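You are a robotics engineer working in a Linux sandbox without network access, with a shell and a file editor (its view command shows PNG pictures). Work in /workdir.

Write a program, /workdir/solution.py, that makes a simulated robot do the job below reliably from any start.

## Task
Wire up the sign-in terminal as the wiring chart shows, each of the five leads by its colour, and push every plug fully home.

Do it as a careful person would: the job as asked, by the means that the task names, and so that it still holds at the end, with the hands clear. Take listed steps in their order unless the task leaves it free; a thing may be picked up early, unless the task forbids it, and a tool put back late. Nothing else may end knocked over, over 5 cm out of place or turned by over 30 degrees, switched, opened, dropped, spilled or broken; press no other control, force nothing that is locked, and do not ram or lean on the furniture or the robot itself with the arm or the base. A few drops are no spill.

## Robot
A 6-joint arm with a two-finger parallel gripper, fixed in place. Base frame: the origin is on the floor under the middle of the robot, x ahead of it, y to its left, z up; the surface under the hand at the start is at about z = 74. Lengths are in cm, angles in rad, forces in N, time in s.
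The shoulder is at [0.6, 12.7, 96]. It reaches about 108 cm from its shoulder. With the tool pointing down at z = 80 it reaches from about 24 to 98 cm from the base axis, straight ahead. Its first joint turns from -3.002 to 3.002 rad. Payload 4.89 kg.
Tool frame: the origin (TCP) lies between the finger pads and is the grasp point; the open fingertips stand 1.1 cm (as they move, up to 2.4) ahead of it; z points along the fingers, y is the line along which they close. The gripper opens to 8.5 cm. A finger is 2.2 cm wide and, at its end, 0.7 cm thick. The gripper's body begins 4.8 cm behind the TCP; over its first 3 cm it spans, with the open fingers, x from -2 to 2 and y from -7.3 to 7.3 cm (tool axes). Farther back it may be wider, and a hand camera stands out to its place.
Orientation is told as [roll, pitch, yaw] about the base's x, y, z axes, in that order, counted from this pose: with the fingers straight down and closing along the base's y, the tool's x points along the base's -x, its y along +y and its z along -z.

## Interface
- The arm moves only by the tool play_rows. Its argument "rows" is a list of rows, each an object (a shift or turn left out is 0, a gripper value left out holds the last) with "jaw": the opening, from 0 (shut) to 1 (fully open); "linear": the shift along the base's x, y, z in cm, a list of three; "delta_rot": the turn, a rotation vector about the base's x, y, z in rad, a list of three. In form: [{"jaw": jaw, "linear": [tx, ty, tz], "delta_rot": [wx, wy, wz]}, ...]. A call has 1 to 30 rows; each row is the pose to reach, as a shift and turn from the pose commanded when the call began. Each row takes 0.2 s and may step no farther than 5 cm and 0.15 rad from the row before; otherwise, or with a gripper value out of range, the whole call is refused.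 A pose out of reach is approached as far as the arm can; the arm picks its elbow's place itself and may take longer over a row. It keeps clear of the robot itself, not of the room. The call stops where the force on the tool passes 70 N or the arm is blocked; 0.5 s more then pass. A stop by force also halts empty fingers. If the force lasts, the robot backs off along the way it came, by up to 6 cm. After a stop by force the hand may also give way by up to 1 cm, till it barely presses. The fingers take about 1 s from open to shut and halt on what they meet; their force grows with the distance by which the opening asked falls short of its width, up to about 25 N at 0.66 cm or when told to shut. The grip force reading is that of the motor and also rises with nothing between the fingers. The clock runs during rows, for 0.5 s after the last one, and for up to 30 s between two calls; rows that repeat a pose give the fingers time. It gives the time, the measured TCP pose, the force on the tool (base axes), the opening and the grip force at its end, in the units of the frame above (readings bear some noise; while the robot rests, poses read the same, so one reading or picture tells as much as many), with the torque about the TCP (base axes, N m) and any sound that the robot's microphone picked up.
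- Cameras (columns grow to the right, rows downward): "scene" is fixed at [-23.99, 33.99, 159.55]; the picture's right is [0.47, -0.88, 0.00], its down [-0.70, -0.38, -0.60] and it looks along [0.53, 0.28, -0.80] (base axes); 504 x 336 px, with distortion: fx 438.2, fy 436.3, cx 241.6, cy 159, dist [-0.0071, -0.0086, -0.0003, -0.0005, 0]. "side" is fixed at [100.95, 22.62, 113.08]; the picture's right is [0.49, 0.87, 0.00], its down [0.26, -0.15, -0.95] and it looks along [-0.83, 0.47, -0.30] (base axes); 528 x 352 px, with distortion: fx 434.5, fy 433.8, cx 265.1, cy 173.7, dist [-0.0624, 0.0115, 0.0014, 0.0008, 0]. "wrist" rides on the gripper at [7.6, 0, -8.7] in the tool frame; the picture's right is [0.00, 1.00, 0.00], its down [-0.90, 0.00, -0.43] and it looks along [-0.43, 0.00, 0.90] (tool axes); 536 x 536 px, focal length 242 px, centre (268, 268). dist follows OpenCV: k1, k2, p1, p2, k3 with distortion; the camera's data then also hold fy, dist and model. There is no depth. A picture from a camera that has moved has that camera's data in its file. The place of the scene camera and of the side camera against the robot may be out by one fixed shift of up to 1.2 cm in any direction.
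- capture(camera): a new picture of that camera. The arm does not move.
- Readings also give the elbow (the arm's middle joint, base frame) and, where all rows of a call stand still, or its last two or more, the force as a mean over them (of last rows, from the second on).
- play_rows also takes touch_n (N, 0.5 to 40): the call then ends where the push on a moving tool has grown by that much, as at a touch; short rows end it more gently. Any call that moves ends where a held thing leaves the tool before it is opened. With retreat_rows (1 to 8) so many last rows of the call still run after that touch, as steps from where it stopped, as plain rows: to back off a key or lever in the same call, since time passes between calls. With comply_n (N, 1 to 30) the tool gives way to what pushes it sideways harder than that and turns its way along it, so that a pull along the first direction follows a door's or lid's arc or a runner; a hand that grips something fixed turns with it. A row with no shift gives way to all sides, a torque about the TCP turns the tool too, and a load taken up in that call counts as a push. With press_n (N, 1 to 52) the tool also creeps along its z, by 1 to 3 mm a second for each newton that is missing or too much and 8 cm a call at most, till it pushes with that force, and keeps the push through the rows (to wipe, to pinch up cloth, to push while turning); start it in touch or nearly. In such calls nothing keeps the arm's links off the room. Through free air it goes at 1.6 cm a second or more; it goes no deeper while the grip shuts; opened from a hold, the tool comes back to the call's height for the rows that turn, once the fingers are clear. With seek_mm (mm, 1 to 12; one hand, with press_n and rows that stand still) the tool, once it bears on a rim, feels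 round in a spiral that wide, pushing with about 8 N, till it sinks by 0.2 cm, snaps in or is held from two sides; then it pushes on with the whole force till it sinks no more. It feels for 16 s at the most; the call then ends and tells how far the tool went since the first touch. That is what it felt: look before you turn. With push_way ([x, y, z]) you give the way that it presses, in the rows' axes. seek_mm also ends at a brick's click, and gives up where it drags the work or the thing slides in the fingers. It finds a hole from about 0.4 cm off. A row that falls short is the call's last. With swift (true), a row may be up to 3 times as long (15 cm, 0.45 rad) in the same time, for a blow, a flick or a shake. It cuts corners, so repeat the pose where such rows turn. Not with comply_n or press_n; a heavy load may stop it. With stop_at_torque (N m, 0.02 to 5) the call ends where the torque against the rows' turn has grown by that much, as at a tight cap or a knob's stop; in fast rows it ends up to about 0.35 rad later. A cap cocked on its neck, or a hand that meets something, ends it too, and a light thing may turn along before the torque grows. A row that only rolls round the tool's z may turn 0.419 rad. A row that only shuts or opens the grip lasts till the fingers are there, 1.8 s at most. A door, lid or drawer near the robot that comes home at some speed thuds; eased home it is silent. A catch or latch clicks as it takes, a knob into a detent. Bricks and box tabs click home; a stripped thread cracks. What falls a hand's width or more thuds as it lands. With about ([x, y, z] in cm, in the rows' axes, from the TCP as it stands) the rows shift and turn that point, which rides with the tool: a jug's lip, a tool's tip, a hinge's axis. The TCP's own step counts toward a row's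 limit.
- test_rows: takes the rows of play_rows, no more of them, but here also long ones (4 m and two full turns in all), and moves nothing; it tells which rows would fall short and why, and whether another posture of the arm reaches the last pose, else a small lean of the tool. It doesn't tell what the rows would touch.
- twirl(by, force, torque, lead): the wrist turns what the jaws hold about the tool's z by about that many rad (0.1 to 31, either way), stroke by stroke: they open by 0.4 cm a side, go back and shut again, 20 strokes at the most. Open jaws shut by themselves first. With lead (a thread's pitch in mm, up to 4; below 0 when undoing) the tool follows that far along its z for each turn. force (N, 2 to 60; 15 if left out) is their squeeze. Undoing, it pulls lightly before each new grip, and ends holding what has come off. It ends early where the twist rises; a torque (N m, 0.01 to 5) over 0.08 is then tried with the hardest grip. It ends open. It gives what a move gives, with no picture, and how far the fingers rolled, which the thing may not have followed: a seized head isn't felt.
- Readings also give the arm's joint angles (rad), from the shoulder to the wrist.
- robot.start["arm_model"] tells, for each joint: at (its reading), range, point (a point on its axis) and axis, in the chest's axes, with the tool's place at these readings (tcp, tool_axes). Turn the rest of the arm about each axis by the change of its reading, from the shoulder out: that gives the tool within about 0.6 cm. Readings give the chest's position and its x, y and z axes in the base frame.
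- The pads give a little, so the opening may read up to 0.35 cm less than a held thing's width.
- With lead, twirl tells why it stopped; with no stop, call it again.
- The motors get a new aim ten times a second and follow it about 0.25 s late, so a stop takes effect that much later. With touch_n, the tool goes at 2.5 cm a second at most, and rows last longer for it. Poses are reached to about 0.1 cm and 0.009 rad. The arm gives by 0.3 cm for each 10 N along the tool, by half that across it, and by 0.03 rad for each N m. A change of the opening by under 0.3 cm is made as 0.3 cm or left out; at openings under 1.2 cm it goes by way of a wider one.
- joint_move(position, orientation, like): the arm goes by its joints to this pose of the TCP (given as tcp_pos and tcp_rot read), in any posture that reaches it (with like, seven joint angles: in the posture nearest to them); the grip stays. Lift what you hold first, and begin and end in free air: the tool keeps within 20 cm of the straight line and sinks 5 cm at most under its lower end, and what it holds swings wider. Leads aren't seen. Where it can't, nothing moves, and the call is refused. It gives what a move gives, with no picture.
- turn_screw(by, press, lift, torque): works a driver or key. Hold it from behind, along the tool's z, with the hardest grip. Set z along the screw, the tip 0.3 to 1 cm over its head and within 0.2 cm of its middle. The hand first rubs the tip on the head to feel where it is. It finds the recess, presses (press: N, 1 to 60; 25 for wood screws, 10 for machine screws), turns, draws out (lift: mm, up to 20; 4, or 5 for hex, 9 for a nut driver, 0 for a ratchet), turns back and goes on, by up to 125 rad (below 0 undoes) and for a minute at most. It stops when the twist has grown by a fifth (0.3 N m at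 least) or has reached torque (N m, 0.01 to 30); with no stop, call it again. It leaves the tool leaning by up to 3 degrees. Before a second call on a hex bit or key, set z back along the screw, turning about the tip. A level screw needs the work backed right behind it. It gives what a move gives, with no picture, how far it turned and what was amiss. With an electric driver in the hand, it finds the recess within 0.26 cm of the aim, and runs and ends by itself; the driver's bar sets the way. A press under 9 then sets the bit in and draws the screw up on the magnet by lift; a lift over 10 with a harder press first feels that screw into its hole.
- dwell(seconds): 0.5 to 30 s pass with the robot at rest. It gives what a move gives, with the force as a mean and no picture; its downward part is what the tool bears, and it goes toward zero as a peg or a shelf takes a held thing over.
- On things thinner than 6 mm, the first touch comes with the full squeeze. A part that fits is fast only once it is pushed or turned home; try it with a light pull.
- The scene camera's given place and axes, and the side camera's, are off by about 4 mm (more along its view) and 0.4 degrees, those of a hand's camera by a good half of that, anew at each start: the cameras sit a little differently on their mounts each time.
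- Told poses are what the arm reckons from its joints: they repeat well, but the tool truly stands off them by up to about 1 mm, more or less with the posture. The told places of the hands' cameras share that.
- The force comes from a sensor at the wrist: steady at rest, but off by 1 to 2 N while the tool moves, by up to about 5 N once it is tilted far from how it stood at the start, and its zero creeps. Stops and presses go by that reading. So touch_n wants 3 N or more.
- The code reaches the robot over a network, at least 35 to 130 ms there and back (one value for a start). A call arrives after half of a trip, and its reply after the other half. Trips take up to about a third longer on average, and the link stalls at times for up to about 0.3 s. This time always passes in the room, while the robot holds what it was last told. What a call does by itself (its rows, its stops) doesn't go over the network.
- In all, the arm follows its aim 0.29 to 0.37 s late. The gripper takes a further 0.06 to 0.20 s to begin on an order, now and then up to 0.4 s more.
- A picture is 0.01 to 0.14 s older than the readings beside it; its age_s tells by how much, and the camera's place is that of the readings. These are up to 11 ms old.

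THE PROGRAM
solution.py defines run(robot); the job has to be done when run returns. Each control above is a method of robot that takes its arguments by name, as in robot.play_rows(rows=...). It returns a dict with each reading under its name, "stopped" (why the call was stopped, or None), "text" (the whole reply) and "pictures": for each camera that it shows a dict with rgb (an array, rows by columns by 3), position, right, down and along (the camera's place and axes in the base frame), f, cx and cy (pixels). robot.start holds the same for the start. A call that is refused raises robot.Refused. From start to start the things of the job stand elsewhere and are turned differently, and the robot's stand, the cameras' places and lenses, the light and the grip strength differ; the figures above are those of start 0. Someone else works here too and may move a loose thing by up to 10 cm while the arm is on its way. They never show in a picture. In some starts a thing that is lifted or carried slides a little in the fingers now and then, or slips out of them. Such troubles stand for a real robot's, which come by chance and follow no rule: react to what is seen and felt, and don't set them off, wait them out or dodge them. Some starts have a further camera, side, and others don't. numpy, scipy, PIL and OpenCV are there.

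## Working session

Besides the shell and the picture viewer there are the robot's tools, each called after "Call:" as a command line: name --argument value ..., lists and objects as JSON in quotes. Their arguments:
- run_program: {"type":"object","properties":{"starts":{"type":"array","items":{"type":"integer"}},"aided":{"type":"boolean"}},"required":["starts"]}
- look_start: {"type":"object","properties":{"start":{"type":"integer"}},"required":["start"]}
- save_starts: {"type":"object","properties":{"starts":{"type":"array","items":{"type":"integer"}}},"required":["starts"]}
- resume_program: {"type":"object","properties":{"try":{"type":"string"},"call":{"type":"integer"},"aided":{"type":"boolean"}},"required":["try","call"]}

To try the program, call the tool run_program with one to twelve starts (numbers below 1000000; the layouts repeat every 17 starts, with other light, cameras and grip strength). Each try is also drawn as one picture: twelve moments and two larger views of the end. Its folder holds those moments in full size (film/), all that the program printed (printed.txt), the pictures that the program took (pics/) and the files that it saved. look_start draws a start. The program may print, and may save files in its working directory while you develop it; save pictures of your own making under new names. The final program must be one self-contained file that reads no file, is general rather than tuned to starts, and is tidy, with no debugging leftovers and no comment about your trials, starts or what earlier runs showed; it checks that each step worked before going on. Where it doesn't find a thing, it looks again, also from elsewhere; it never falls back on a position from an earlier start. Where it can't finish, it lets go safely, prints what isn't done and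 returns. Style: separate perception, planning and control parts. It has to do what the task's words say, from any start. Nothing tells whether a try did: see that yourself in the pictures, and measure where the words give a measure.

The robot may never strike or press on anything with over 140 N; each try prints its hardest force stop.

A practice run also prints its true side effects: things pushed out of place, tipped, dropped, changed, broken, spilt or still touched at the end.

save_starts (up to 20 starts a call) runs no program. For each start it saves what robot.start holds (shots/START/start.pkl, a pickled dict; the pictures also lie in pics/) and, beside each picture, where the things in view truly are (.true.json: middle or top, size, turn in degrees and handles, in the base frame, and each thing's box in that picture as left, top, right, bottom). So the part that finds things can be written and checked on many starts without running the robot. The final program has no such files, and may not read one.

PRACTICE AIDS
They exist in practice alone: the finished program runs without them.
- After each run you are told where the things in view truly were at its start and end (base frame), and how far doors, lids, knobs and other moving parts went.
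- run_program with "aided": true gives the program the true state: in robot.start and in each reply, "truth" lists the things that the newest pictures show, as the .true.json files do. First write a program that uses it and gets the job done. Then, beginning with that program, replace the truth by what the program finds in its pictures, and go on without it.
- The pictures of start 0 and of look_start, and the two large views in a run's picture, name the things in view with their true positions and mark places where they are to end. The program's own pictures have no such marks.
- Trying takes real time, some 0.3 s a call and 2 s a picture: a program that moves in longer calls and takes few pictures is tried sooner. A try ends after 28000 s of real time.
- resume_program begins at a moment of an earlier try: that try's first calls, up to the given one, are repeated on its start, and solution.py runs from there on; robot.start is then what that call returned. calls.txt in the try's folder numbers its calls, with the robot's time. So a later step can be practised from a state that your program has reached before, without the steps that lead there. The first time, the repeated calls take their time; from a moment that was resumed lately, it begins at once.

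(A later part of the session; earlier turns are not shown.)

```bash
cd /workdir && cat src/p5_control.py; cat dev/tail.py; cat build.sh
```

```text
# ======================================================================================================================
# Control
# ======================================================================================================================

class Push(Enum):
    HOME, ON_RIM, JAMMED, FAILED = range(4)


class Hand:
    """The gripper with its camera. Every move starts from the measured pose, so that errors do not add up."""
    ROWS_PER_CALL = 20
    TRAVEL_HEIGHT = 11.5
    GIVE = 0.018  # cm for each N across the tool
    PUSH_STEP, OVERSHOOT = 0.12, 0.7
    LIGHT_FORCE, HOME_FORCE, JAM_MARGIN = 6.5, 16.0, 13.0

    def __init__(self, robot):
        self.robot, self.reading = robot, robot.start
        self.mount, self.table = np.zeros(6), ROUGH_TABLE_HEIGHT

    @property
    def pose(self):
        return Pose.of(self.reading)

    @property
    def opening(self):
        return self.reading['gripper_width']

    @property
    def holds_something(self):
        return self.opening > 0.05 and self.reading['finger_force'] > 5

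    @property
    def heard_snap(self):
        return any(line.startswith('heard') and 'snap' in line for line in self.reading['text'].splitlines())

    def holds(self, plug):
        return abs(self.opening - plug.width) < 0.1

    def look(self):
        return View(self.robot.capture(camera='wrist')['pictures']['wrist'], self.mount, self.pose, self.opening)

    def move(self, target, step=4.0, turn=0.13, opening=None, **options):
        """Go straight to a pose, by at most `step` and `turn` a row. Tells whether the tool got there."""
        start = self.pose
        swing = length([target.heading - start.heading, target.lean - start.lean, target.roll - start.roll])
        count = int(max(length(target.position - start.position) / step, swing / turn)) + 1
        poses = [start.towards(target, min(number / count, 1)) for number in range(1, count + 2)]
        jaw = {} if opening is None else {'jaw': opening / FULL_OPENING}
        for chunk in np.array_split(poses, len(poses) // self.ROWS_PER_CALL + 1):
            base = self.pose
            rows = [{'linear': (pose.position - base.position).tolist(),
                     'delta_rot': Rotation.from_matrix(pose.axes @ base.axes.T).as_rotvec().tolist(), **jaw}
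                    for pose in chunk]
            self.reading = self.robot.play_rows(rows=rows, **options)
            if self.reading['stopped'] or length(self.pose.position - chunk[-1].position) > 0.7:
                return False
        return abs(self.pose.heading - target.heading) < 0.05

    def shift(self, shift, **options):
        return self.move(self.pose.shifted(shift), **options)

    def travel(self, target, opening=None):
        """Go to a pose by a way that is clear of the boxes and the leads. Tells whether the tool got there."""
        def headroom(pose):
            return max(self.table + self.TRAVEL_HEIGHT - pose.position[2], 0)

        return ((headroom(self.pose) < 1 or self.shift(headroom(self.pose) * UP, step=3))
                and self.move(target.shifted(headroom(target) * UP), opening=opening)
                and (headroom(target) < 0.1 or self.move(target, step=2)))

    def feel_towards(self, target):
        """Go slowly to a pose, or until the tool touches something."""
        self.move(target, step=0.4, touch_n=4)

    def draw_towards(self, target, step=1.0):
        """Go to a pose with a lead in the fingers. Tells whether the tool got there without the lead catching."""
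        return self.move(target, step=step, turn=0.1, touch_n=6)

    def set_opening(self, *openings):
        """Take the fingers through these openings to the last one. Tells whether no force stopped that."""
        rows = [{'jaw': opening / FULL_OPENING} for opening in (*openings, openings[-1], openings[-1])]
        self.reading = self.robot.play_rows(rows=rows)
        return not self.reading['stopped']

    def shut(self):
        """Shut the fingers slowly, so that they do not ride up hard on a cable. Tells whether they hold something."""
        return self.set_opening(*np.arange(self.opening - 0.35, 0.9, -0.35), 0) and self.holds_something

    def hover_over(self, grip):
        return self.travel(grip.pose.shifted(HOVER_HEIGHT * UP), grip.opening)

    def grasp(self, grip):
        """Come down on a grip from above it and shut the fingers. Tells whether they got there and hold something."""
        if not self.move(grip.pose.shifted(1.5 * UP), step=2):
            return False
        self.feel_towards(grip.pose)
        return self.pose.position[2] < grip.pose.position[2] + 0.4 and self.shut()

    def let_go(self, opening=None):
        """Open the fingers a little and draw them back along themselves; on the way they go to `opening`."""
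        self.set_opening(np.clip(self.opening + 0.9, 1.6, FULL_OPENING))
        self.shift(-5 * self.pose.axes[:, 2], step=1.5, opening=opening)

    def put_back(self, grip):
        """Take a lead that has caught on something back to where it was picked, and let go."""
        self.move(grip.pose.shifted((self.pose.position - grip.pose.position) * UP), step=1, turn=0.1)
        self.feel_towards(grip.pose.shifted(0.2 * UP))
        self.let_go()

    def set_down(self):
        """Lower whatever the fingers hold until it touches, and let go."""
        if self.holds_something:
            self.feel_towards(self.pose.shifted((self.table - self.pose.position[2]) * UP))
            self.let_go()

    def nudge(self, shift):
        """Shift the aim a little, also against a load."""
        self.reading = self.robot.play_rows(rows=[{'linear': shift.tolist()}] * 2)

    def push(self, held, seated, rim_force):
        """Push the held plug straight on to its seat in small steps, and ease off again. Tells how that ended.

        A socket gives way as the force grows and ends with a snap; its rim does not give at all."""
        direction = seated.axes[:, 0]
        at_rest, outcome = self.reading['wrist_force'] @ direction, None
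        light_depth, snapped = -np.inf, False
        while outcome is None:
            self.nudge(self.PUSH_STEP * direction)
            depth = (self.pose.to_base(held.front) - seated.front) @ direction
            force = at_rest - self.reading['wrist_force'] @ direction
            tip_outside = depth < -0.72 * held.kind.tip
            snapped = snapped or self.heard_snap
            light_depth = depth if force < self.LIGHT_FORCE else light_depth
            if snapped:
                outcome = Push.HOME if force > self.HOME_FORCE or depth > self.OVERSHOOT else None
            elif depth > self.OVERSHOOT or self.reading['stopped']:
                outcome = Push.FAILED
            elif force > rim_force and depth - light_depth < 0.09 and tip_outside:
                outcome = Push.ON_RIM
            elif force > rim_force + self.JAM_MARGIN:
                outcome = Push.ON_RIM if tip_outside else Push.JAMMED
        self.nudge(-self.GIVE * force * direction)
        return outcome


# ---- dev tail
import pickle as _pickle, time as _time
np.set_printoptions(precision=2, suppress=True, linewidth=200)
def log(*a):
    with open('log.txt', 'a') as f: print(' '.join(map(str, a)).replace('np.float64', '').replace('array', ''), file=f)
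_N = [0]
_TRUTH = [None]
def _look(self):
    r = self.robot.capture(camera='wrist')
    v = View(r['pictures']['wrist'], self.mount, self.pose, self.opening)
    _TRUTH[0] = r.get('truth'); v.number = _N[0]
    shot = dict(v.shot); shot['png'] = cv2.imencode('.png', shot.pop('rgb'))[1]
    p = self.pose
    _pickle.dump(dict(shot=shot, mount=self.mount, tool=(p.position, p.heading, p.lean, p.roll), opening=self.opening, truth=r.get('truth')), open('v%03d.pkl' % _N[0], 'wb'))
    _N[0] += 1
    return v
Hand.look = _look
_move = Hand.move
def _logged_move(self, target, *a, **k):
    ok = _move(self, target, *a, **k)
    if not ok and not ('touch_n' in k and k['touch_n'] < 5):
        log('   move short', _t(), target.position, round(target.heading, 2), 'at', self.pose.position, round(self.pose.heading, 2), (self.reading['stopped'] or '')[:80], [l for l in self.reading['text'].split('\n') if 'reach' in l], self.reading['wrist_force'])
    return ok
Hand.move = _logged_move
class _Spy:
    def __init__(self, robot): self._r = robot
    def __getattr__(self, n): return getattr(self._r, n)
    def play_rows(self, **k):
        r = self._r.play_rows(**k)
        if r['stopped'] and 'limit' in r['stopped']: log('   STOP t%.0f' % r['time_s'], r['stopped'][:80], k['rows'][-1].keys())
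        for l in r['text'].split('\n'):
            if l.startswith('heard') and 'snap' not in l: log('   t%.0f' % r['time_s'], l[:100])
        return r
_hand_init = Hand.__init__
Hand.__init__ = lambda s, robot: _hand_init(s, _Spy(robot))
_KIND = dict(blue=KINDS[0], red=KINDS[0], yellow=KINDS[1], green=KINDS[2], black=KINDS[3])
_JOB = [None]
def _true(p):
    best = None
    for t in _TRUTH[0] or []:
        if t['name'] == p.colour + ' plug':
            h = np.radians(t['yaw'] + 90); c = np.array(t['centre']) + level(h) * (BOOT_LENGTH - _KIND[p.colour].tip) / 2
            if best is None or np.linalg.norm(c - p.centre) < best[0]: best = (np.linalg.norm(c - p.centre), c, h, t)
    if best is None: return ''
    return 'err %s h%.0f tilt %s z%s' % ((p.centre - best[1]) @ p.axes, np.degrees(nearest_turn(p.heading - best[2], 0)), best[3].get('tilt'), best[3]['foot_top_z'])
def _desc(p):
    if p is None: return 'None'
    return '%s %s h%.0f r%.0f roll%.0f s%.2f' % (p.colour, _JOB[0].row.coordinates(p.centre).round(1), np.degrees(p.heading), np.degrees(p.rise), np.degrees(np.arcsin(p.axes[2, 1])), p.support) + ' SIDE' * p.on_side
def _held(h):
    return 'None' if h is None else 'x%.2f z%.2f lean%.1f s%.2f' % (h.centre[0], h.centre[2], np.degrees(np.arctan2(h.axes[2, 0], -h.axes[0, 0])), h.support)
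def _wrap(owner, name, after=None, before=None):
    f = getattr(owner, name) if owner else globals()[name]
    def g(*a, **k):
        if before: before(*a, **k)
        r = f(*a, **k)
        if after: after(r, *a, **k)
        return r
    if owner: setattr(owner, name, g)
    else: globals()[name] = g
def _t(): return 't%.0f v%d' % (_JOB[0].hand.reading['time_s'], _N[0])
_wrap(Scout, '__init__', lambda r, s, *a: _JOB.__setitem__(0, s))
_wrap(None, 'calibrate_mount', lambda r, v: log('mount', None if r is None else list(r.round(4))))
_wrap(None, 'read_wiring', lambda r, *a: log('wiring', r and ' '.join(c for _, c, _ in sorted(r, key=lambda l: TERMINAL_LABELS.index(l[0]))), r and all(TERMINAL_LABELS.index(a) == DEVICE_NAMES.index(b) for a, _, b in r)))
def _st(r, *a):
    log('station', r and (r.row.origin, round(np.degrees(r.row.heading), 2), [(round(float(r.row.coordinates(p.position)[0]), 2), KINDS.index(p.kind), round(float(p.box_height), 1)) for p in r.ports]))
    if r: _pickle.dump((r.row.origin, r.row.heading, [(p.name, p.position, KINDS.index(p.kind), p.box_height, p.colour) for p in r.ports]), open('station.pkl', 'wb'))
_wrap(None, 'find_station', _st)
_wrap(TaskPlanner, 'next_task', lambda r, s, o: log('TASK', _t(), r.port.name, 'DRAW' if r.action is Action.DRAW else 'connect', _desc(r.plug), 'seen', len(o.plugs), 'of', sum(not p.filled for p in s.station.ports), 'setbacks', len(s.attempts[r.port.colour])))
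_IN = [None]
def _fit(r, lvs, guess, spread, **k):
    if 'reaches' in k: log('  last', ((r.centre - guess.centre) @ guess.axes), 's%.2f' % r.support)
    elif spread is SEATED_SPREAD: log('  inspect', r.colour, r.on_side, (r.centre - guess.centre) @ guess.axes, 's%.2f' % r.support, 'h%.1f' % np.degrees(r.heading - guess.heading), _true(r))
    elif spread is HELD_SPREAD: _IN.append('fit%.2f ' % r.support + _true(r) + ' rise %.0f' % np.degrees(r.rise))
_wrap(None, 'fit_plug', _fit)
_wrap(None, 'fit_lying_plug', lambda r, lvs, g: log('  close', _desc(r), _true(r), 'cov/beside', [int(x) for x in surroundings(lvs, r)]))
_wrap(Hand, 'grasp', lambda r, s, g: log('  grasp', r, 'lean%.2f roll%.2f open%.1f' % (g.pose.lean, g.pose.roll, g.opening), 'dz%.2f' % (s.pose.position - g.pose.position)[2], 'w', s.opening, s.reading['finger_force']))
_wrap(Fitter, 'take', lambda r, *a: log('  pick', _held(r)))
_wrap(None, 'fit_held_plug', lambda r, lv, h, l: log('  held', _t(), _held(r), _IN[-1], 'y%.2f roll%.0f' % (r.centre[1], -np.degrees(np.arcsin(r.axes[2, 1]))), 'w', lv.view.opening))
_wrap(None, 'carries_other_lead', lambda r, *a: r and log('  CARRIES other lead'))
_wrap(Fitter, 'insert', lambda r, s, home, *a: log('  insert', r))
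_P = []
def _nudged(r, h, shift):
    _P.append('%.2f/%.0f%s' % ((h.pose.to_base(_IN[0][0].front) - _IN[0][1].front) @ _JOB[0].row.inward, -np.array(h.reading['wrist_force']) @ _JOB[0].row.inward, '*' if h.heard_snap else ''))
_wrap(Hand, 'nudge', _nudged)
def _pushed(r, h, held, seated, f):
    p = held.in_base(h.pose)
    log('  push', r.name, (p.front - seated.front)[[0, 2]], 'r%.0f' % np.degrees(p.rise), ' '.join(x for x in _P if not x.endswith(('/0', '/-0', '/1', '/-1')))); _P.clear()
_wrap(Hand, 'push', _pushed, lambda h, held, seated, f: _IN.__setitem__(0, (held, seated)))
_wrap(DrawPlanner, 'plan', lambda r, s, spots, end, c, o: log('  drawplan', len(spots), 'end', s.row.coordinates(end).round(1), r and (s.row.coordinates(r[0].pose.position).round(1), round(r[0].pose.heading, 2), s.row.coordinates(r[1].position).round(1), round(r[1].heading, 2))))
_wrap(PosePlanner, 'resting_pose', lambda r, *a: log('  lay_down roll', r.roll))
_wrap(Hand, 'put_back', lambda r, *a: log('  put_back', r))
_wrap(Hand, 'set_down', lambda r, *a: log('  set_down', __import__('traceback').format_exc()))
_wrap(Fitter, 'reseat', lambda r, s, p, port: log('  reseat', port.name, port.filled))
_wrap(Scout, 'still_lies', lambda r, *a: r or log('  moved away'))
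_wrap(None, 'run', lambda r, robot: log('END', _t(), 'cpu%.0f' % _time.process_time(), [p.name for p in _JOB[0].station.open_ports()] if _JOB[0].station else None))
#!/bin/sh
# ./build.sh dev [extra]  -> solution.py with logging tail ; ./build.sh -> clean
cd /workdir
cat src/p*.py > solution.py
if [ "$1" = dev ]; then cat dev/tail.py $2 >> solution.py; fi
python -m py_compile solution.py && wc -l solution.py
```

```bash
cd /workdir && cat src/p3_leads.py; cat dev/t38.py; cat dev/resume109.py; cat dev/lib.py; ls; ls -d tries/* 2>/dev/null | tail -20
```

```text
# ======================================================================================================================
# Perception: leads and plugs
# ======================================================================================================================

BLACK, UNKNOWN = class_of('black'), len(COLOURS) + 1
WORK_WIDTH, WORK_DEPTH = 116.0, 46.0

# How far a plug may be off a guess, along and about its own axes.
LYING_SPREAD = np.array([1.0, 1.0, 0.3, 0.15, 0.15, 0.5])
HELD_SPREAD = np.array([0.4, 0.1, 0.25, 0.15, 0.12, 0.01])
SEATED_SPREAD = np.array([0.5, 0.1, 0.1, 0.05, 0.05, 0.05])


class LeadView:
    """A view with the leads told from the table. A pixel's class is 0 for the table, class_of(colour) or UNKNOWN.

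    The sure classes leave out the black that may be a shadow."""

    def __init__(self, view, station):
        self.view, row = view, station.row
        self.boxes, plugs_home = (view.silhouette([row.place(cuboid(*block.T)) for block in blocks], margin=2)
                                  for blocks in (station.boxes, station.plugs_home))
        distance = row.distance(view.at_height(view.pixels, row.table))
        known = (view.unhidden > 0) & ~self.boxes & (distance < WORK_DEPTH) & (distance > -BOX_DEPTH)
        rgb = view.rgb / np.maximum(np.median(view.rgb[known] if known.any() else view.rgb[0], axis=0), 1)
        rgb = cv2.GaussianBlur(rgb.astype(np.float32), (0, 0), 0.6)
        pixel_size = (view.centre[2] - row.table) / view.focal
        size = int(3.2 / pixel_size) | 1

        self.paleness = 1.5 * rgb.min(2) - 0.5 * rgb.max(2)
        table = cv2.morphologyEx(np.where(known, cv2.blur(self.paleness, (3, 3)), np.float32(1.2)), cv2.MORPH_CLOSE,
                                 np.ones((size, size), np.uint8)).clip(0.2)
        contrast = known * (1 - self.paleness / table)
        brightness = rgb.max(2) / table

        self.classes = colour_classes(rgb / table[..., None], 0.16)
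        self.classes[(colour_classes(rgb / table[..., None], 0.28) == 0) & (brightness < 0.68)] = BLACK
        self.classes[contrast < np.maximum(0.22, 0.48 * cv2.dilate(contrast, np.ones((5, 5), np.uint8)))] = 0
        self.classes[~known | plugs_home] = UNKNOWN

        colourless = (self.classes == 0) | (self.classes >= BLACK)
        from_colour = cv2.distanceTransform(colourless.astype(np.uint8), cv2.DIST_L2, 3) * pixel_size
        too_dark_for_shadow = brightness < np.interp(from_colour, (0.1, 0.3, 1.0), (0.2, 0.4, 0.56))
        self.sure_classes = self.classes * ((self.classes != BLACK) | too_dark_for_shadow)

    def classes_at(self, points, sure=False):
        """The classes at a grid of points; UNKNOWN outside of the picture."""
        classes = self.sure_classes if sure else self.classes
        return UNKNOWN - self.view.sample(UNKNOWN - classes, points, cv2.INTER_NEAREST)

    def near_others(self, colour, radius):
        """The mask of the pixels within a radius of the leads of other colours."""
        others = ~np.isin(self.sure_classes, (0, class_of(colour), UNKNOWN))
        others = cv2.morphologyEx(others.astype(np.uint8), cv2.MORPH_OPEN, np.ones((2, 2), np.uint8))
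        return cv2.distanceTransform(1 - others, cv2.DIST_L2, 3) <= radius


def share_of_views(lead_views, sheet, colours, sure=False):
    """For each cell of a sheet, which share of the views that see it show one of these colours there."""
    seen = np.array([lead_view.classes_at(sheet.points, sure) for lead_view in lead_views])
    showing = np.isin(seen, [class_of(colour) for colour in colours])
    return (showing.sum(0) / np.maximum((seen != UNKNOWN).sum(0), 1)).astype(np.float32)


def level_sheet(row, centre, height, width, depth, cell):
    """A level sheet around a place, at a height over the table."""
    return Sheet.around(row.point(*row.coordinates(centre)[:2], height), row.right, -row.inward, width, depth, cell)


def mean_over(region):
    """The kernel that takes the mean over a mask."""
    return region / region.sum()


def best_places(sheet, layers, template, headings, least_score, spacing):
    """Slide and turn a template over the layers of a level sheet. Gives (score, place, heading), the best first.

    template(x, y) gives a kernel for each layer, from the distances along the heading and away from that line."""
    steps = np.arange(-round(3.5 / sheet.cell), round(3.5 / sheet.cell) + 1)
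    offsets = sheet.point(*np.meshgrid(steps, steps)) - sheet.corner
    scores = []
    for heading in headings:
        kernels = template(offsets @ level(heading), np.abs(offsets @ level(heading + np.pi / 2)))
        scores.append(sum(cv2.filter2D(layer, -1, kernel.astype(np.float32), borderType=cv2.BORDER_CONSTANT)
                          for layer, kernel in zip(layers, kernels)))
    best, turn = np.max(scores, axis=0), np.argmax(scores, axis=0)
    places = []
    while best.max() > least_score:
        row, column = np.unravel_index(best.argmax(), best.shape)
        places.append((best[row, column], sheet.point(column, row), headings[turn[row, column]]))
        cv2.circle(best, (int(column), int(row)), round(spacing / sheet.cell), 0, -1)
    return places


def spot_plugs(lead_views, sheet, colour, kind):
    """Rough poses of the plugs of a colour that lie on the table, the clearest first."""
    def template(x, y):
        past_end, past_side = np.abs(x) - BODY_LENGTH / 2, y - kind.width / 2
        body = (past_end < 0) & (past_side < 0)
        around = (past_end < 1) & (past_side < 0.8) & (y > 0.5) & ((past_end > 0.2) | (past_side > 0.3))
        in_line = (past_end > 0) & (past_end < 2) & (y < 0.25)
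        return [mean_over(body) - 0.7 * mean_over(around) - 0.6 * np.sign(x) * mean_over(in_line)]

    places = best_places(sheet, [share_of_views(lead_views, sheet, [colour])], template,
                         np.radians(np.arange(-180, 180, 10)), 0.83, 3.2)
    return [Plug(colour, kind, place, attitude(heading, 0, 0), score) for score, place, heading in places]


def spot_cable(lead_views, sheet, colour):
    """Places on a sheet where this lead's cable has room for the fingers beside it, as (score, place, heading)."""
    def template(x, y):
        beside = mean_over((np.abs(x) < 1.4) & (y > 0.65) & (y < 1.75))
        return [mean_over((np.abs(x) < 1.4) & (y < 0.16)), -1.5 * beside, -4 * beside]

    layers = [share_of_views(lead_views, sheet, [colour]) ** 2,
              *(share_of_views(lead_views, sheet, COLOURS, sure) for sure in (False, True))]
    return best_places(sheet, layers, template, np.radians(np.arange(0, 180, 10)), 0.3, 1.2)


def body_outline(view, plug):
    """Points in the plug's axes that, but for the rounding, make its body's outline; and its normals in the picture."""
    corners = cuboid((-1, 1), (-1, 1), (-1, 1)) * (plug.half_size - BODY_ROUNDING)
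    pixels = view.project(plug.place(corners))
    hull = cv2.convexHull(pixels.astype(np.float32), returnPoints=False)[:, 0]
    normals = [level(heading)[:2] for heading in np.linspace(0, 2 * np.pi, 24, endpoint=False)]
    points = [corners[(pixels @ normal).argmax()] for normal in normals]
    for start, end in zip(hull, np.roll(hull, -1)):
        count = int(length(corners[end] - corners[start]) / 0.1)
        normal = unit((pixels[end] - pixels[start])[::-1] * [1, -1])
        points += list(np.linspace(corners[start], corners[end], count + 2)[1:-1])
        normals += [normal * np.sign(normal @ (pixels[start] - pixels.mean(0)))] * count
    return np.array(points), np.array(normals)


def find_edges(lead_view, plug, reach, is_held):
    """Look for the edge of a plug's body within `reach` of its outline in a view.

    Gives a function that tells for a pose of the plug how far its outline is off the edges found, in cm."""
    view, (tip, boot) = lead_view.view, plug.ends
    points, normals = body_outline(view, plug)
    pixel_size = (plug.centre - view.centre) @ view.axes[:, 2] / view.focal
    outline = view.project(plug.place(points)) + normals * BODY_ROUNDING / pixel_size

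    steps = np.arange(-reach / pixel_size - 0.75, reach / pixel_size + 0.76, 0.25)
    across = outline[:, None] + normals[:, None] * steps[:, None]
    profiles = map_coordinates(lead_view.paleness, across.T[::-1], order=1).T
    rises = profiles[:, 6:] - profiles[:, :-6]
    edges = outline + normals * steps[3:-3][(rises * (1 - 0.4 * (steps[3:-3] / steps[-1]) ** 2)).argmax(1), None]

    hidden = view.silhouette([*view.gripper, boot], margin=1) | lead_view.near_others(plug.colour, 0.2 / pixel_size)
    if not is_held:
        hidden |= lead_view.boxes | view.silhouette([tip], margin=1)
    visible = map_coordinates(hidden.astype(np.uint8), outline.T[::-1], order=0, cval=1) == 0
    points, normals, edges, clear = points[visible], normals[visible], edges[visible], rises.max(1)[visible] > 0.04

    def errors(moved):
        beyond = ((view.project(moved.place(points)) - edges) * normals).sum(1) * pixel_size + BODY_ROUNDING
        return np.where(clear, beyond, 1)

    return errors


def fit_plug(lead_views, guess, spread, reaches=(0.5, 0.3, 0.2, 0.15), is_held=False):
    """Fit a plug to the edges in the views. Its support is the share of its outline that lies on an edge."""
    def moved(change):
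        turn = Rotation.from_rotvec(change[3:]).as_matrix()
        return replace(guess, centre=guess.place(change[:3]), axes=guess.axes @ turn)

    def errors(change):
        return np.concatenate([measure(moved(change)) for measure in measures])

    def residuals(change):
        relative = errors(change) / (reach / 3)
        return np.concatenate([0.6 * np.sign(relative) * np.sqrt(np.log1p(relative ** 2)), change / spread])

    best = np.zeros(6)
    for reach in reaches:
        measures = [find_edges(lead_view, moved(best), reach, is_held) for lead_view in lead_views]
        best = least_squares(residuals, best, x_scale=spread, max_nfev=15).x
    close = np.abs(errors(best)) < 0.09
    return replace(moved(best), support=close.sum() / max(len(close), 12))


def fit_lying_plug(lead_views, rough):
    """Fit a plug that lies flat or, if the views clearly say so, on its side."""
    flat = fit_plug(lead_views, rough, LYING_SPREAD)
    on_side = fit_plug(lead_views, flat.turned_over(), LYING_SPREAD)
    return on_side if on_side.support > flat.support + 0.1 else flat


def fit_seated_plug(lead_views, seated):
    """Fit the plug in a port. A round one may stand either way up."""
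    guesses = [seated, replace(seated, on_side=True)] if seated.kind.is_round else [seated]
    return max((fit_plug(lead_views, guess, SEATED_SPREAD) for guess in guesses), key=lambda plug: plug.support)


def fit_held_plug(lead_view, held, least_support):
    """How a plug sits in the fingers, in the tool frame; as before if the view does not tell that clearly."""
    tool = lead_view.view.tool
    plug = fit_plug([lead_view], held.in_base(tool), HELD_SPREAD, is_held=True)
    return plug.in_tool(tool) if plug.support >= least_support else held


def carries_other_lead(lead_view, held):
    """Whether another lead lies across the plug in the fingers."""
    view = lead_view.view
    body = cv2.erode(view.silhouette([view.tool.to_base(held.body)]).astype(np.uint8), np.ones((5, 5), np.uint8))
    classes = lead_view.sure_classes[(body > 0) & (lead_view.classes != UNKNOWN)]
    return np.isin(classes, list(map(class_of, other_colours(held.colour)))).sum() > 0.15 * max(len(classes), 300)


def surroundings(lead_views, plug):
    """Whether another lead lies across a plug or its neck, and whether a cable lies where the fingers come down."""
    def steepness(lead_view):
        is_hidden = lead_view.classes_at(plug.centre[None, None])[0, 0] == UNKNOWN
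        return unit(lead_view.view.centre - plug.centre)[2] - is_hidden

    above = max(lead_views, key=steepness)
    end, side, high = plug.half_size
    x, y = np.meshgrid(np.arange(-5, 4, 0.05), np.arange(-2.5, 2.5, 0.05))
    layers = [plug.place(np.dstack([x, y, np.full_like(x, z)])) for z in (high, CABLE_RADIUS, CABLE_RADIUS - high)]
    top, neck, foot = (above.classes_at(points, sure=True) for points in layers)
    top = np.where(x < end, above.classes_at(layers[0]), top)
    body = above.view.silhouette([plug.body, *plug.ends], margin=3).astype(np.uint8)
    around = above.view.sample(body, layers[-1], cv2.INTER_NEAREST) == 0
    on_plug = (x > -end) & np.where(x < end, np.abs(y) < side - 0.15, (np.abs(y) < 0.2) & (x < end + 0.8))
    on_neck = (x > -end - 2.5) & (x < -end) & (np.abs(y) < 0.15)
    under_fingers = around & (x > -1.7) & (x < 1.0) & (np.abs(y) < side + 1.3)
    covered = any((((top == other) & on_plug).sum() > 40 or ((neck == other) & on_neck).sum() > 30)
                  and ((foot == other) & around).sum() > 120
                  for other in map(class_of, other_colours(plug.colour)))
    return covered, ((foot > 0) & (foot < UNKNOWN) & under_fingers).sum() > 60


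class Overview:
    """What lies on the table: the loose plugs, the course of the leads and the room between them."""

    def __init__(self, lead_views, station):
        def table_sheet(nearest, height):
            middle = station.row.point(0, -(nearest + WORK_DEPTH) / 2, 0)
            return level_sheet(station.row, middle, height, WORK_WIDTH, WORK_DEPTH - nearest, 0.15)

        self.lead_views, self.sheet = lead_views, table_sheet(2.5, CABLE_RADIUS)
        self.leads = {colour: share_of_views(lead_views, self.sheet, [colour], sure=True) > 0.3 for colour in COLOURS}
        self.plugs, plug_sheet = [], table_sheet(-4, BODY_HEIGHT / 2)
        for colour in COLOURS:
            if ports := station.open_ports(colour):
                guesses = spot_plugs(lead_views, plug_sheet, colour, ports[0].kind)[:len(ports)]
                self.plugs += [fit_plug(lead_views, guess, LYING_SPREAD / 2) for guess in guesses]
        self.is_complete = len(self.plugs) == len(station.open_ports())

    def plugs_of(self, colour):
        return [plug for plug in self.plugs if plug.colour == colour]

    def plugs_but(self, plug):
        return [other for other in self.plugs if other is not plug]

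    def lead_points(self, colour):
        """Points all along a lead, about 0.4 cm apart."""
        return np.unique((self.sheet.points[self.leads[colour]] / 0.4).round(), axis=0) * 0.4

    def along_lead(self, colour, end, places):
        """How far the places are from a lead's end, measured along the lead. Gaps in it count fourfold."""
        nodes = np.vstack([end, places, self.lead_points(colour)])[:, :2]
        spans = cdist(nodes, nodes) + 1e-6
        return dijkstra(np.maximum(spans, 4 * spans - 3), indices=0)[1:len(places) + 1]

    def room(self, colours, points):
        """How far the points are from the leads of these colours."""
        free = sum((self.leads[colour] for colour in colours), np.zeros(self.sheet.shape)) == 0
        distance = cv2.distanceTransform(free.astype(np.uint8), cv2.DIST_L2, 3) * self.sheet.cell
        return map_coordinates(np.minimum(distance, WORK_WIDTH), np.moveaxis(self.sheet.index(points), -1, 0)[::-1],
                               order=1, mode='nearest')

from lib import *
ims=[]; n=[0,0]
for d in sorted(glob.glob('/workdir/runs/02[356]_start*')):
    if not os.path.exists(d+'/station.pkl'): continue
    st=station_of(d); row=st.row
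    for v,name,kind,rc,filled,block in tasks(d):
        m=re.search(r'close \w+ \[(.*?)\] h(\S+)',block); hv=re.findall(r'held t\d+ v(\d+)',block)
        if kind!='connect' or not hv or 'push' not in block: continue
        port=next(p for p in st.ports if p.name==name); other=next(p for p in st.ports if p.colour==port.colour and p is not port)
        if other.name not in filled: n[0]+=1; continue
        n[1]+=1
        c=row.point(*map(float,m[1].split())); h=np.radians(float(m[2]))
        az=np.arctan2(c[1]-12.7+12.7-0,c[0]-6); h=nearest_turn(h,az-0.2)
        anchor=other.position-5*row.inward; end=port.position-10.4*row.inward
        b=lambda p: np.arctan2(*(anchor-p)[1::-1])
        b0=(b(c)-h)%(2*np.pi); b1=b0+nearest_turn(b(end)-b(c),0)-(row.heading-h)
        if not 0<b1<2*np.pi:
            i=int(hv[1 if d[-12:-9]=='026' else 0])-1
            print(d[-12:],v,name,row.coordinates(c).round(0)[:2],'h%.0f b0 %.0f b1 %.0f'%tuple(np.degrees([h,b0,b1])))
            im=cv2.resize(lv(d,i).rgb[130:430,88:448],None,fx=.8,fy=.8,interpolation=cv2.INTER_AREA); cv2.putText(im,d[-12:]+' v%d'%v,(3,14),0,.45,(255,0,255)); ims.append(im)
print(n); save('o',grid(ims,4))

def _resume(robot):
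    hand, arm = Hand(robot), Arm(_START0(robot))
    scout = Scout(hand, arm)
    hand.mount = np.array([-0.06897692083728585, -0.18286372601533024, 0.12771073426077925, -0.0012173603097565386, 0.0017350411249782074, 0.0008511729145906725])
    row = Row(np.array([40.976496061689105, 71.97855275611266, 73.97493230711308]), 1.5710145108303826)
    scout.station = Station(row, [Port(n, np.array(p), KINDS[k], b, c, True) for n, p, k, b, c in [('BADGE PRINTER', [9.518152125121443, 71.96654310534309, 76.98515821095343], 0, 7.485976360599608, 'blue'), ('CARD READER', [21.508365897613466, 71.96855295904932, 76.98661441976635], 0, 6.0, 'red'), ('PRINTER', [31.408988910675237, 71.97180541986377, 76.97611985630766], 0, 6.0, 'blue'), ('READER', [36.20903862895756, 71.98477772778772, 76.96566207211164], 0, 6.0, 'red'), ('CHIME', [41.01034767783407, 71.98612022028729, 76.95912001336363], 2, 6.0, 'green'), ('NET', [45.79524372551281, 71.98686156182892, 76.96525904795459], 1, 6.0, 'yellow'), ('POWER', [50.59383386198711, 71.988755987265, 76.96194514175863], 3, 6.0, 'black'), ('DOOR CHIME', [59.2994446985544, 71.97190466564953, 76.9737447579185], 2, 6.186818940028303, 'green'), ('NETWORK BOX', [67.79293539129162, 71.99163221446103, 76.98167093220417], 1, 6.0, 'yellow'), ('POWER PACK', [76.27435202986142, 71.97504192739031, 76.9903736187791], 3, 6.0, 'black')]])
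    scout.row, hand.table = row, row.table
    Fitter(hand, arm, scout).wire_up()
    scout.go_to(REST_VIEWPOINT)
    log('END')
def _START0(robot):
    print(list(robot.start.keys()))
    return robot.start
run = _resume
import glob, os
_src=''.join(open(f).read() for f in sorted(glob.glob('/workdir/src/p*.py')))
open('/workdir/dev/core.py','w').write(_src)
from core import *
import core, pickle, json, sys, time
np.set_printoptions(precision=2,suppress=True,linewidth=170)
def save(n,im): cv2.imwrite('/workdir/v/'+n+'.png',np.ascontiguousarray(im[:,:,::-1]) if im.ndim==3 else im)
def toolpose(shot):
    M=np.array([shot['right'],shot['down'],shot['along']]).T
    N=np.array([[0,1,0],[-.9026,0,-.4305],[-.4305,0,.9026]]).T
    R=M@N.T; h,p,r=Rotation.from_matrix(R@TOOL_DOWN).as_euler('ZYX')
    return Pose(shot['position']-R@np.array([7.56,0,-8.7]),h,-p,r)
def pv(f,mount=np.zeros(6),opening=8.5):
    s=pickle.load(open(f,'rb'))['pictures']['wrist']; return View(s,mount,toolpose(s),opening)
def grid(ims,n):
    h=max(i.shape[0] for i in ims); w=max(i.shape[1] for i in ims)
    ims=[np.pad(i if i.ndim==3 else np.dstack([i]*3),((0,h-i.shape[0]),(0,w-i.shape[1]),(0,0))) for i in ims]
    ims+=[ims[0]*0]*(-len(ims)%n)
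    return np.vstack([np.hstack(ims[i:i+n]) for i in range(0,len(ims),n)])
def rundir(n,s): return glob.glob(f'/workdir/runs/*_start{s}')and [d for d in sorted(glob.glob(f'/workdir/runs/*_start{s}')) if n is None or int(os.path.basename(d)[:3])==n][-1]
def lv(d,i,mount=None):
    r=pickle.load(open(f'{d}/v{i:03d}.pkl','rb')); s=r['shot']; s['rgb']=cv2.imdecode(s['png'],1)
    v=View(s,r['mount'] if mount is None else mount,Pose(*r['tool']),r['opening']); v.truth=r['truth']; return v
FACE=[77,67,67,67,72,67,67,72,67,67,77,67,77,67,67,67,77]
CX=[26,31,36,36,41,36,36,41,31,46,36,36,31,36,46,41,36]
OFF={'BADGE PRINTER':-31.5,'CARD READER':-19.5,'PRINTER':-9.55,'READER':-4.75,'CHIME':0.05,'NET':4.85,'POWER':9.65,'DOOR CHIME':18.34,'NETWORK BOX':26.84,'POWER PACK':35.34}
WIRING=list(zip(TERMINAL_LABELS,('blue','red','green','yellow','black'),DEVICE_NAMES))
KIND=dict(blue=KINDS[0],red=KINDS[0],yellow=KINDS[1],green=KINDS[2],black=KINDS[3])
def true_station(s,filled=()):
    row=Row(np.array([CX[s%17],FACE[s%17],74.]),np.pi/2)
    return Station(row,[Port(n,row.point(OFF[n],0,3),KIND[c],7.5 if 'BADGE' in n else 6,c,n in filled) for l,c,d in WIRING for n in (l,d)])
def true_plugs(T):
    out=[]
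    for t in T:
        if t['name'].endswith(' plug'):
            c=t['name'].split()[0]; h=np.radians(t['yaw']+90); k=KIND[c]
            out.append(Plug(c,k,np.array(t['centre'])+level(h)*(BOOT_LENGTH-k.tip)/2,attitude(h,0,0)))
    return out
PAL=np.array([[255,255,255],[255,0,0],[230,200,0],[0,200,0],[0,0,255],[0,0,0],[190,190,220]],np.uint8)
def drawplug(view,p,half=40,k=5,img=None):
    c=view.project(p.centre).round().astype(int); im=np.pad(view.rgb if img is None else img,((200,200),(200,200),(0,0)))
    c=np.clip(c,-100,636); im=im[c[1]+200-half:c[1]+200+half,c[0]+200-half:c[0]+200+half]
    im=cv2.resize(im,None,fx=k,fy=k,interpolation=cv2.INTER_CUBIC)
    for part in [p.body,p.ends[0]]:
        q=(view.project(part)-c+half+.5)*k-.5
        cv2.polylines(im,[cv2.convexHull((q*16).astype(np.int32))],True,(255,0,255),1,cv2.LINE_AA,4)
    return im
def station_of(d,filled=()):
    o,h,ps=pickle.load(open(d+'/station.pkl','rb'))
    return Station(Row(o,h),[Port(n,p,KINDS[k],bh,c,n in filled) for n,p,k,bh,c in sorted(ps,key=lambda p:p[1][0])])
import re
def closes(d):
    """(first view number, colour, row coords, line) of each close look in a log"""
    out=[]; L=open(d+'/log.txt').read().split('\n')
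    for a,b in zip(L,L[1:]):
        if a.startswith('TASK') and b.startswith('  close'):
            out.append((int(re.search(r' v(\d+) ',a)[1]),b.split()[1],np.array(re.search(r'\[(.*?)\]',b)[1].split(),float),b))
    return out
def tasks(d):
    """(view number after overview, port name, kind, row coords or None, ports filled before, lines) per task"""
    out=[]; filled=[]
    for block in open(d+'/log.txt').read().split('TASK ')[1:]:
        m=re.match(r't\d+ v(\d+) ([A-Z ]+?) (DRAW|connect) (\w+)(?: \[(.*?)\])?',block)
        out.append((int(m[1]),m[2],m[3],m[5] and np.array(m[5].split(),float),tuple(filled),block))
        if 'insert True' in block: filled.append(m[2])
    return out
__pycache__
build.sh
dev
pics
runs
shots
solution.py
src
src_022
src_025
start0
v
```

```bash
cd /workdir && cat dev/brief.sh dev/sum.sh dev/t20.py; dev/brief.sh 026_start116 170 | cut -c1-190 | head -150
```

```text
#!/bin/sh
# brief.sh rundir : the log without routine lines
tail -n +4 /workdir/runs/$1/log.txt | grep -vE "^  (last|pick x|insert True|inspect|push HOME|draw_out True)" | grep -vE "^  grasp True.*dz-?0.[01]|^  held.* fit(1.00|0.[89])|^  close.* s(1.00|0.[89]).*\[0, [01]\]" | sed -E 's/ setbacks / sb/; s/cov.beside //; s/ roll-?[0-9]+ / /; s/ open[0-9.]+//; s/[ ]+/ /g; s/\(\(?//g; s/\)\)?//g; s/stopped in row//; s/the force on the tool changed by as much as was asked; the com/TOUCH/' | awk '/drawplan/{d=$0; next} {if(d){print d; d=""} print}' | cut -c1-${2:-170}
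#!/bin/sh
for d in /workdir/runs/$1_start*; do l=$d/log.txt; [ -f $l ] && echo "${d##*start} tasks $(grep -c ^TASK $l) draws $(grep -c '^TASK.*DRAW' $l) rim $(grep -c 'push ON_RIM' $l) jam $(grep -c 'push JAM' $l) failed $(grep -c 'push FAILED' $l) heard $(grep -c 'heard' $l) reseat $(grep -c reseat $l) carries $(grep -c CARRIES $l) putback $(grep -c put_back $l) stop $(grep -c STOP $l) $(tail -1 $l | cut -c1-40)"; done
from lib import *
n,s=int(sys.argv[1]),int(sys.argv[2]); a,b=int(sys.argv[3]),int(sys.argv[4])
d=rundir(n,s); st=station_of(d); row=st.row
ims=[]
def ortho(i):
    sh=Sheet.around(row.point(0,-15,0.3),row.right,-row.inward,100,42,0.16)
    vs=[lv(d,i-2),lv(d,i-1)]
    L=[(v.sample(v.rgb,sh.points),v.sample(v.unhidden,sh.points,cv2.INTER_NEAREST)) for v in vs]
    u=row.coordinates(sh.points)[...,0]
    first=(u>0)&(L[0][1]>0)|(L[1][1]==0)
    return np.where(first[...,None],L[0][0],L[1][0])
for t in tasks(d):
    if a<=t[0]<=b:
        im=np.ascontiguousarray(ortho(t[0])); cv2.putText(im,f'v{t[0]} {t[1]} {t[2]}',(5,255),0,0.5,(255,0,255),1); ims.append(im)
save('o',grid(ims,2))
TASK t140 v19 CHIME DRAW green [-20.2 -4. 0.7] h177 r0 s1.00 seen 10 of 10 sb0
 drawplan 19 end [-20.2 -4. 0.7] [-14.5, -4.6, 2.6], 2.97, [-30.1, -20.2, 2.6], 1.77
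TASK t206 v24 BADGE PRINTER connect blue [-34.2 -5.6 0.6] h173 r-2 s1.00 seen 10 of 10 sb0
TASK t294 v32 PRINTER DRAW blue [ 6.4 -10.5 0.7] h10 r0 s0.96 seen 9 of 9 sb0
 drawplan 8 end [ 6.4 -10.5 0.7] [ -9.4, -12.1, 2.5], 0.17, [-30.7, -17.8, 2.5], 0.29
TASK t351 v37 PRINTER connect blue [-15. -14.7 0.7] h16 r-0 s0.79 seen 9 of 9 sb1
TASK t425 v45 DOOR CHIME connect green [ 3.5 -8.6 0.6] h14 r1 s1.00 seen 8 of 8 sb1
TASK t505 v53 CHIME DRAW green [-21.1 -14.4 0.6] h-176 r-1 s0.91 seen 7 of 7 sb0
 drawplan 31 end [-21.1 -14.4 0.6] [ -4.2, -11.6, 2.5], 3.32, [ 9.7, -19.6, 2.5], 2.92
TASK t552 v58 CHIME connect green [ -5. -12.2 0.7] h126 r-1 s1.00 seen 7 of 7 sb1
TASK t626 v66 CARD READER connect red [ -9.9 -22.5 0.7] h-168 r-1 s1.00 seen 6 of 6 sb0
TASK t705 v74 READER DRAW red [ 17.1 -16.7 0.6] h3 r0 s1.00 seen 5 of 5 sb0
 drawplan 6 end [ 17.1 -16.7 0.6] [ 7.9, -16.3, 2.5], -0.17, [ 2.9, -11.3, 2.5], -0.55
TASK t750 v79 READER DRAW red [ 12.4 -14.3 0.6] h-3 r-0 s1.00 seen 5 of 5 sb1
 drawplan 13 end [ 12.4 -14.3 0.6] [ 7.2, -13.9, 2.5], 0.0, [ 2.3, -8.9, 2.5], -0.51
TASK t794 v84 READER connect red [ 9.6 -10.9 0.6] h6 r-0 s1.00 seen 5 of 5 sb2
TASK t878 v94 POWER PACK DRAW black [-16.2 -10. 0.6] h34 r0 s1.00 seen 3 of 4 sb0
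 drawplan 31 end [-16.2 -10. 0.6] [-16.8, -20. , 2.5], 0.52, [-28.1, -31.3, 2.5], 0.01
TASK t927 v99 NETWORK BOX connect yellow [ 33.2 -21.4 0.6] h-3 r0 s1.00 seen 4 of 4 sb0
TASK t1008 v107 NET connect yellow [ -7.3 -23.6 0.7] h-166 r-0 s0.99 seen 3 of 3 sb0
TASK t1090 v115 POWER DRAW black [-21.2 -14.1 0.6] h44 r-0 s1.00 seen 2 of 2 sb1
 drawplan 25 end [-21.2 -14.1 0.6] [-25.5, -17.8, 2.5], 0.7, [-31. , -27.3, 2.5], 0.96
TASK t1136 v120 POWER connect black [-27.9 -22.5 0.6] h56 r-0 s1.00 seen 2 of 2 sb2
TASK t1233 v130 POWER PACK DRAW black [-13.7 -16.9 0.7] h115 r-1 s0.90 seen 1 of 1 sb0
 drawplan 19 end [-13.7 -16.9 0.7] [-10.8, -21.3, 2.5], 2.44, [ -1.3, -26.8, 2.5], 2.83
 grasp False lean0.00 roll-0.00 dz0.07 w 0.0 21.6
TASK t1270 v135 POWER PACK DRAW black [-4.1 -1.7 0.5] h9 r2 s0.62 seen 1 of 1 sb1
 drawplan 26 end [-4.1 -1.7 0.5] [ -3.8, -21.9, 2.5], 2.62, [ 12.2, -21.9, 2.5], 3.28
TASK t1315 v140 POWER PACK connect black [ 1.1 -22.6 0.7] h-175 r-1 s0.90 seen 1 of 1 sb2
 held t1357 v146 x-0.21 z2.60 lean31.0 s1.00 fit0.69 rise 4 y0.00 w 1.2
 t1398 heard: pop
 t1434 heard: pop
 reseat POWER True
TASK t1477 v161 POWER PACK DRAW black [11.8 -1.5 0.9] h43 r3 s0.52 seen 1 of 1 sb0
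 drawplan 23 end [11.8 -1.5 0.9] None
TASK t1494 v166 POWER PACK DRAW black [10.2 -1.4 0.6] h-167 r-1 s0.95 seen 1 of 1 sb1
 drawplan 15 end [10.2 -1.4 0.6] None
TASK t1512 v171 POWER PACK DRAW black [10. -1.4 0.6] h-168 r-0 s0.95 seen 1 of 1 sb2
 drawplan 13 end [10. -1.4 0.6] None
TASK t1529 v176 POWER PACK DRAW black [10.1 -1.4 0.6] h-167 r-0 s0.94 seen 1 of 1 sb3
 drawplan 23 end [10.1 -1.4 0.6] None
TASK t1546 v181 POWER PACK DRAW black [10. -1.5 0.6] h-168 r-0 s0.95 seen 1 of 1 sb4
 drawplan 14 end [10. -1.5 0.6] None
TASK t1564 v186 POWER PACK DRAW black [ 9.9 -1.5 0.7] h-167 r1 s0.96 seen 1 of 1 sb5
 drawplan 15 end [ 9.9 -1.5 0.7] None
TASK t1581 v191 POWER PACK DRAW black [10. -1.4 0.6] h-168 r0 s0.97 seen 1 of 1 sb6
 drawplan 12 end [10. -1.4 0.6] None
TASK t1598 v196 POWER PACK DRAW black [ 9.9 -1.4 0.6] h-168 r0 s0.94 seen 1 of 1 sb7
 drawplan 14 end [ 9.9 -1.4 0.6] None
TASK t1614 v201 POWER PACK DRAW black [ 9.9 -1.5 0.6] h-167 r1 s0.95 seen 1 of 1 sb8
 drawplan 13 end [ 9.9 -1.5 0.6] None
TASK t1632 v206 POWER PACK DRAW black [ 9.9 -1.5 0.7] h-167 r1 s0.91 seen 1 of 1 sb9
 drawplan 11 end [ 9.9 -1.5 0.7] None
TASK t1649 v211 POWER PACK DRAW black [10. -1.5 0.7] h-168 r-2 s0.94 seen 1 of 1 sb10
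 drawplan 11 end [10. -1.5 0.7] None
TASK t1666 v216 POWER PACK DRAW black [10. -1.5 0.6] h-168 r0 s0.95 seen 1 of 1 sb11
 drawplan 13 end [10. -1.5 0.6] None
TASK t1682 v221 POWER PACK DRAW black [ 9.9 -1.5 0.6] h-168 r-0 s0.96 seen 1 of 1 sb12
 drawplan 13 end [ 9.9 -1.5 0.6] None
TASK t1699 v226 POWER PACK DRAW black [10. -1.4 0.6] h-167 r1 s0.95 seen 1 of 1 sb13
 drawplan 17 end [10. -1.4 0.6] None
TASK t1716 v231 POWER PACK DRAW black [10.1 -1.4 0.5] h-168 r-1 s0.95 seen 1 of 1 sb14
 drawplan 15 end [10.1 -1.4 0.5] None
TASK t1733 v236 POWER PACK DRAW black [ 9.9 -1.4 0.6] h-168 r0 s0.95 seen 1 of 1 sb15
 drawplan 17 end [ 9.9 -1.4 0.6] None
TASK t1751 v241 POWER PACK DRAW black [10. -1.4 0.6] h-168 r-1 s0.94 seen 1 of 1 sb16
 drawplan 14 end [10. -1.4 0.6] None
TASK t1770 v246 POWER PACK DRAW black [ 9.9 -1.5 0.6] h-166 r3 s0.94 seen 1 of 1 sb17
 drawplan 13 end [ 9.9 -1.5 0.6] None
TASK t1786 v251 POWER PACK DRAW black [ 9.9 -1.5 0.7] h-167 r1 s0.93 seen 1 of 1 sb18
 drawplan 15 end [ 9.9 -1.5 0.7] None
TASK t1804 v256 POWER PACK DRAW black [ 9.8 -1.5 0.7] h-168 r0 s0.92 seen 1 of 1 sb19
 drawplan 15 end [ 9.8 -1.5 0.7] None
TASK t1822 v261 POWER PACK DRAW black [10. -1.4 0.6] h-168 r-1 s0.97 seen 1 of 1 sb20
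 drawplan 16 end [10. -1.4 0.6] None
TASK t1840 v266 POWER PACK DRAW black [10. -1.5 0.7] h-168 r-1 s0.95 seen 1 of 1 sb21
 drawplan 11 end [10. -1.5 0.7] None
TASK t1857 v271 POWER PACK DRAW black [10. -1.4 0.7] h-168 r-1 s0.95 seen 1 of 1 sb22
 drawplan 12 end [10. -1.4 0.7] None
TASK t1873 v276 POWER PACK DRAW black [10. -1.4 0.6] h-168 r-0 s0.97 seen 1 of 1 sb23
 drawplan 19 end [10. -1.4 0.6] None
TASK t1890 v281 POWER PACK DRAW black [10. -1.5 0.6] h-167 r-0 s0.93 seen 1 of 1 sb24
 drawplan 12 end [10. -1.5 0.6] None
TASK t1906 v286 POWER PACK DRAW black [ 9.9 -1.5 0.7] h-167 r0 s0.94 seen 1 of 1 sb25
 drawplan 15 end [ 9.9 -1.5 0.7] None
TASK t1925 v291 POWER PACK DRAW black [ 9.9 -1.5 0.7] h-167 r0 s0.92 seen 1 of 1 sb26
 drawplan 14 end [ 9.9 -1.5 0.7] None
TASK t1942 v296 POWER PACK DRAW black [ 9.9 -1.5 0.7] h-168 r1 s0.96 seen 1 of 1 sb27
 drawplan 15 end [ 9.9 -1.5 0.7] None
TASK t1958 v301 POWER PACK DRAW black [ 9.9 -1.5 0.7] h-167 r1 s0.95 seen 1 of 1 sb28
 drawplan 15 end [ 9.9 -1.5 0.7] None
TASK t1975 v306 POWER PACK DRAW black [ 9.9 -1.5 0.7] h-167 r2 s0.91 seen 1 of 1 sb29
 drawplan 16 end [ 9.9 -1.5 0.7] None
TASK t1993 v311 POWER PACK DRAW black [ 9.9 -1.5 0.7] h-168 r-1 s0.94 seen 1 of 1 sb30
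 drawplan 16 end [ 9.9 -1.5 0.7] None
TASK t2010 v316 POWER PACK DRAW black [10.1 -1.4 0.6] h-167 r-1 s0.93 seen 1 of 1 sb31
 drawplan 22 end [10.1 -1.4 0.6] None
TASK t2027 v321 POWER PACK DRAW black [ 9.9 -1.5 0.6] h-168 r-1 s0.96 seen 1 of 1 sb32
 drawplan 17 end [ 9.9 -1.5 0.6] None
TASK t2044 v326 POWER PACK DRAW black [10. -1.4 0.7] h-168 r-0 s0.97 seen 1 of 1 sb33
 drawplan 20 end [10. -1.4 0.7] None
TASK t2061 v331 POWER PACK DRAW black [ 9.9 -1.5 0.7] h-168 r-0 s0.95 seen 1 of 1 sb34
 drawplan 20 end [ 9.9 -1.5 0.7] None
TASK t2078 v336 POWER PACK DRAW black [10. -1.5 0.7] h-168 r-1 s0.97 seen 1 of 1 sb35
 drawplan 17 end [10. -1.5 0.7] None
TASK t2096 v341 POWER PACK DRAW black [10.1 -1.4 0.6] h-168 r-1 s0.95 seen 1 of 1 sb36
 drawplan 16 end [10.1 -1.4 0.6] None
TASK t2113 v346 POWER PACK DRAW black [10.1 -1.4 0.5] h-168 r-1 s0.91 seen 1 of 1 sb37
 drawplan 13 end [10.1 -1.4 0.5] None
TASK t2131 v351 POWER PACK DRAW black [ 9.9 -1.5 0.7] h-168 r1 s0.93 seen 1 of 1 sb38
 drawplan 21 end [ 9.9 -1.5 0.7] None
TASK t2149 v356 POWER PACK DRAW black [ 9.9 -1.5 0.7] h-168 r-1 s0.93 seen 1 of 1 sb39
 drawplan 24 end [ 9.9 -1.5 0.7] None
 set_down Traceback most recent call last:
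 File "solution.py", line 1755, in run
 Fitterhand, arm, scout.wire_up
 ~~~~~~~~~~~~~~~~~~~~~~~~~~~~~~~~^^
 File "solution.py", line 1613, in wire_up
 raise JobError'too many attempts'
<run_path>.JobError: too many attempts

END t2162 v359 cpu301 ['POWER PACK']
```

```bash
cd /workdir/dev && python t20.py 26 116 115 170; cat sub.py
```

```text
def sub(p, *pairs):
    p='/workdir/'+p; s=open(p).read()
    for a,b in zip(pairs[::2],pairs[1::2]):
        assert s.count(a)==1,(p,a,s.count(a))
        s=s.replace(a,b)
    open(p,'w').write(s)
def between(p, a, b, new):
    p='/workdir/'+p; s=open(p).read()
    assert s.count(a)==1,(a,s.count(a)); i=s.index(a); j=s.index(b,i+1) if b else len(s)
    open(p,'w').write(s[:i]+new+s[j:])
```

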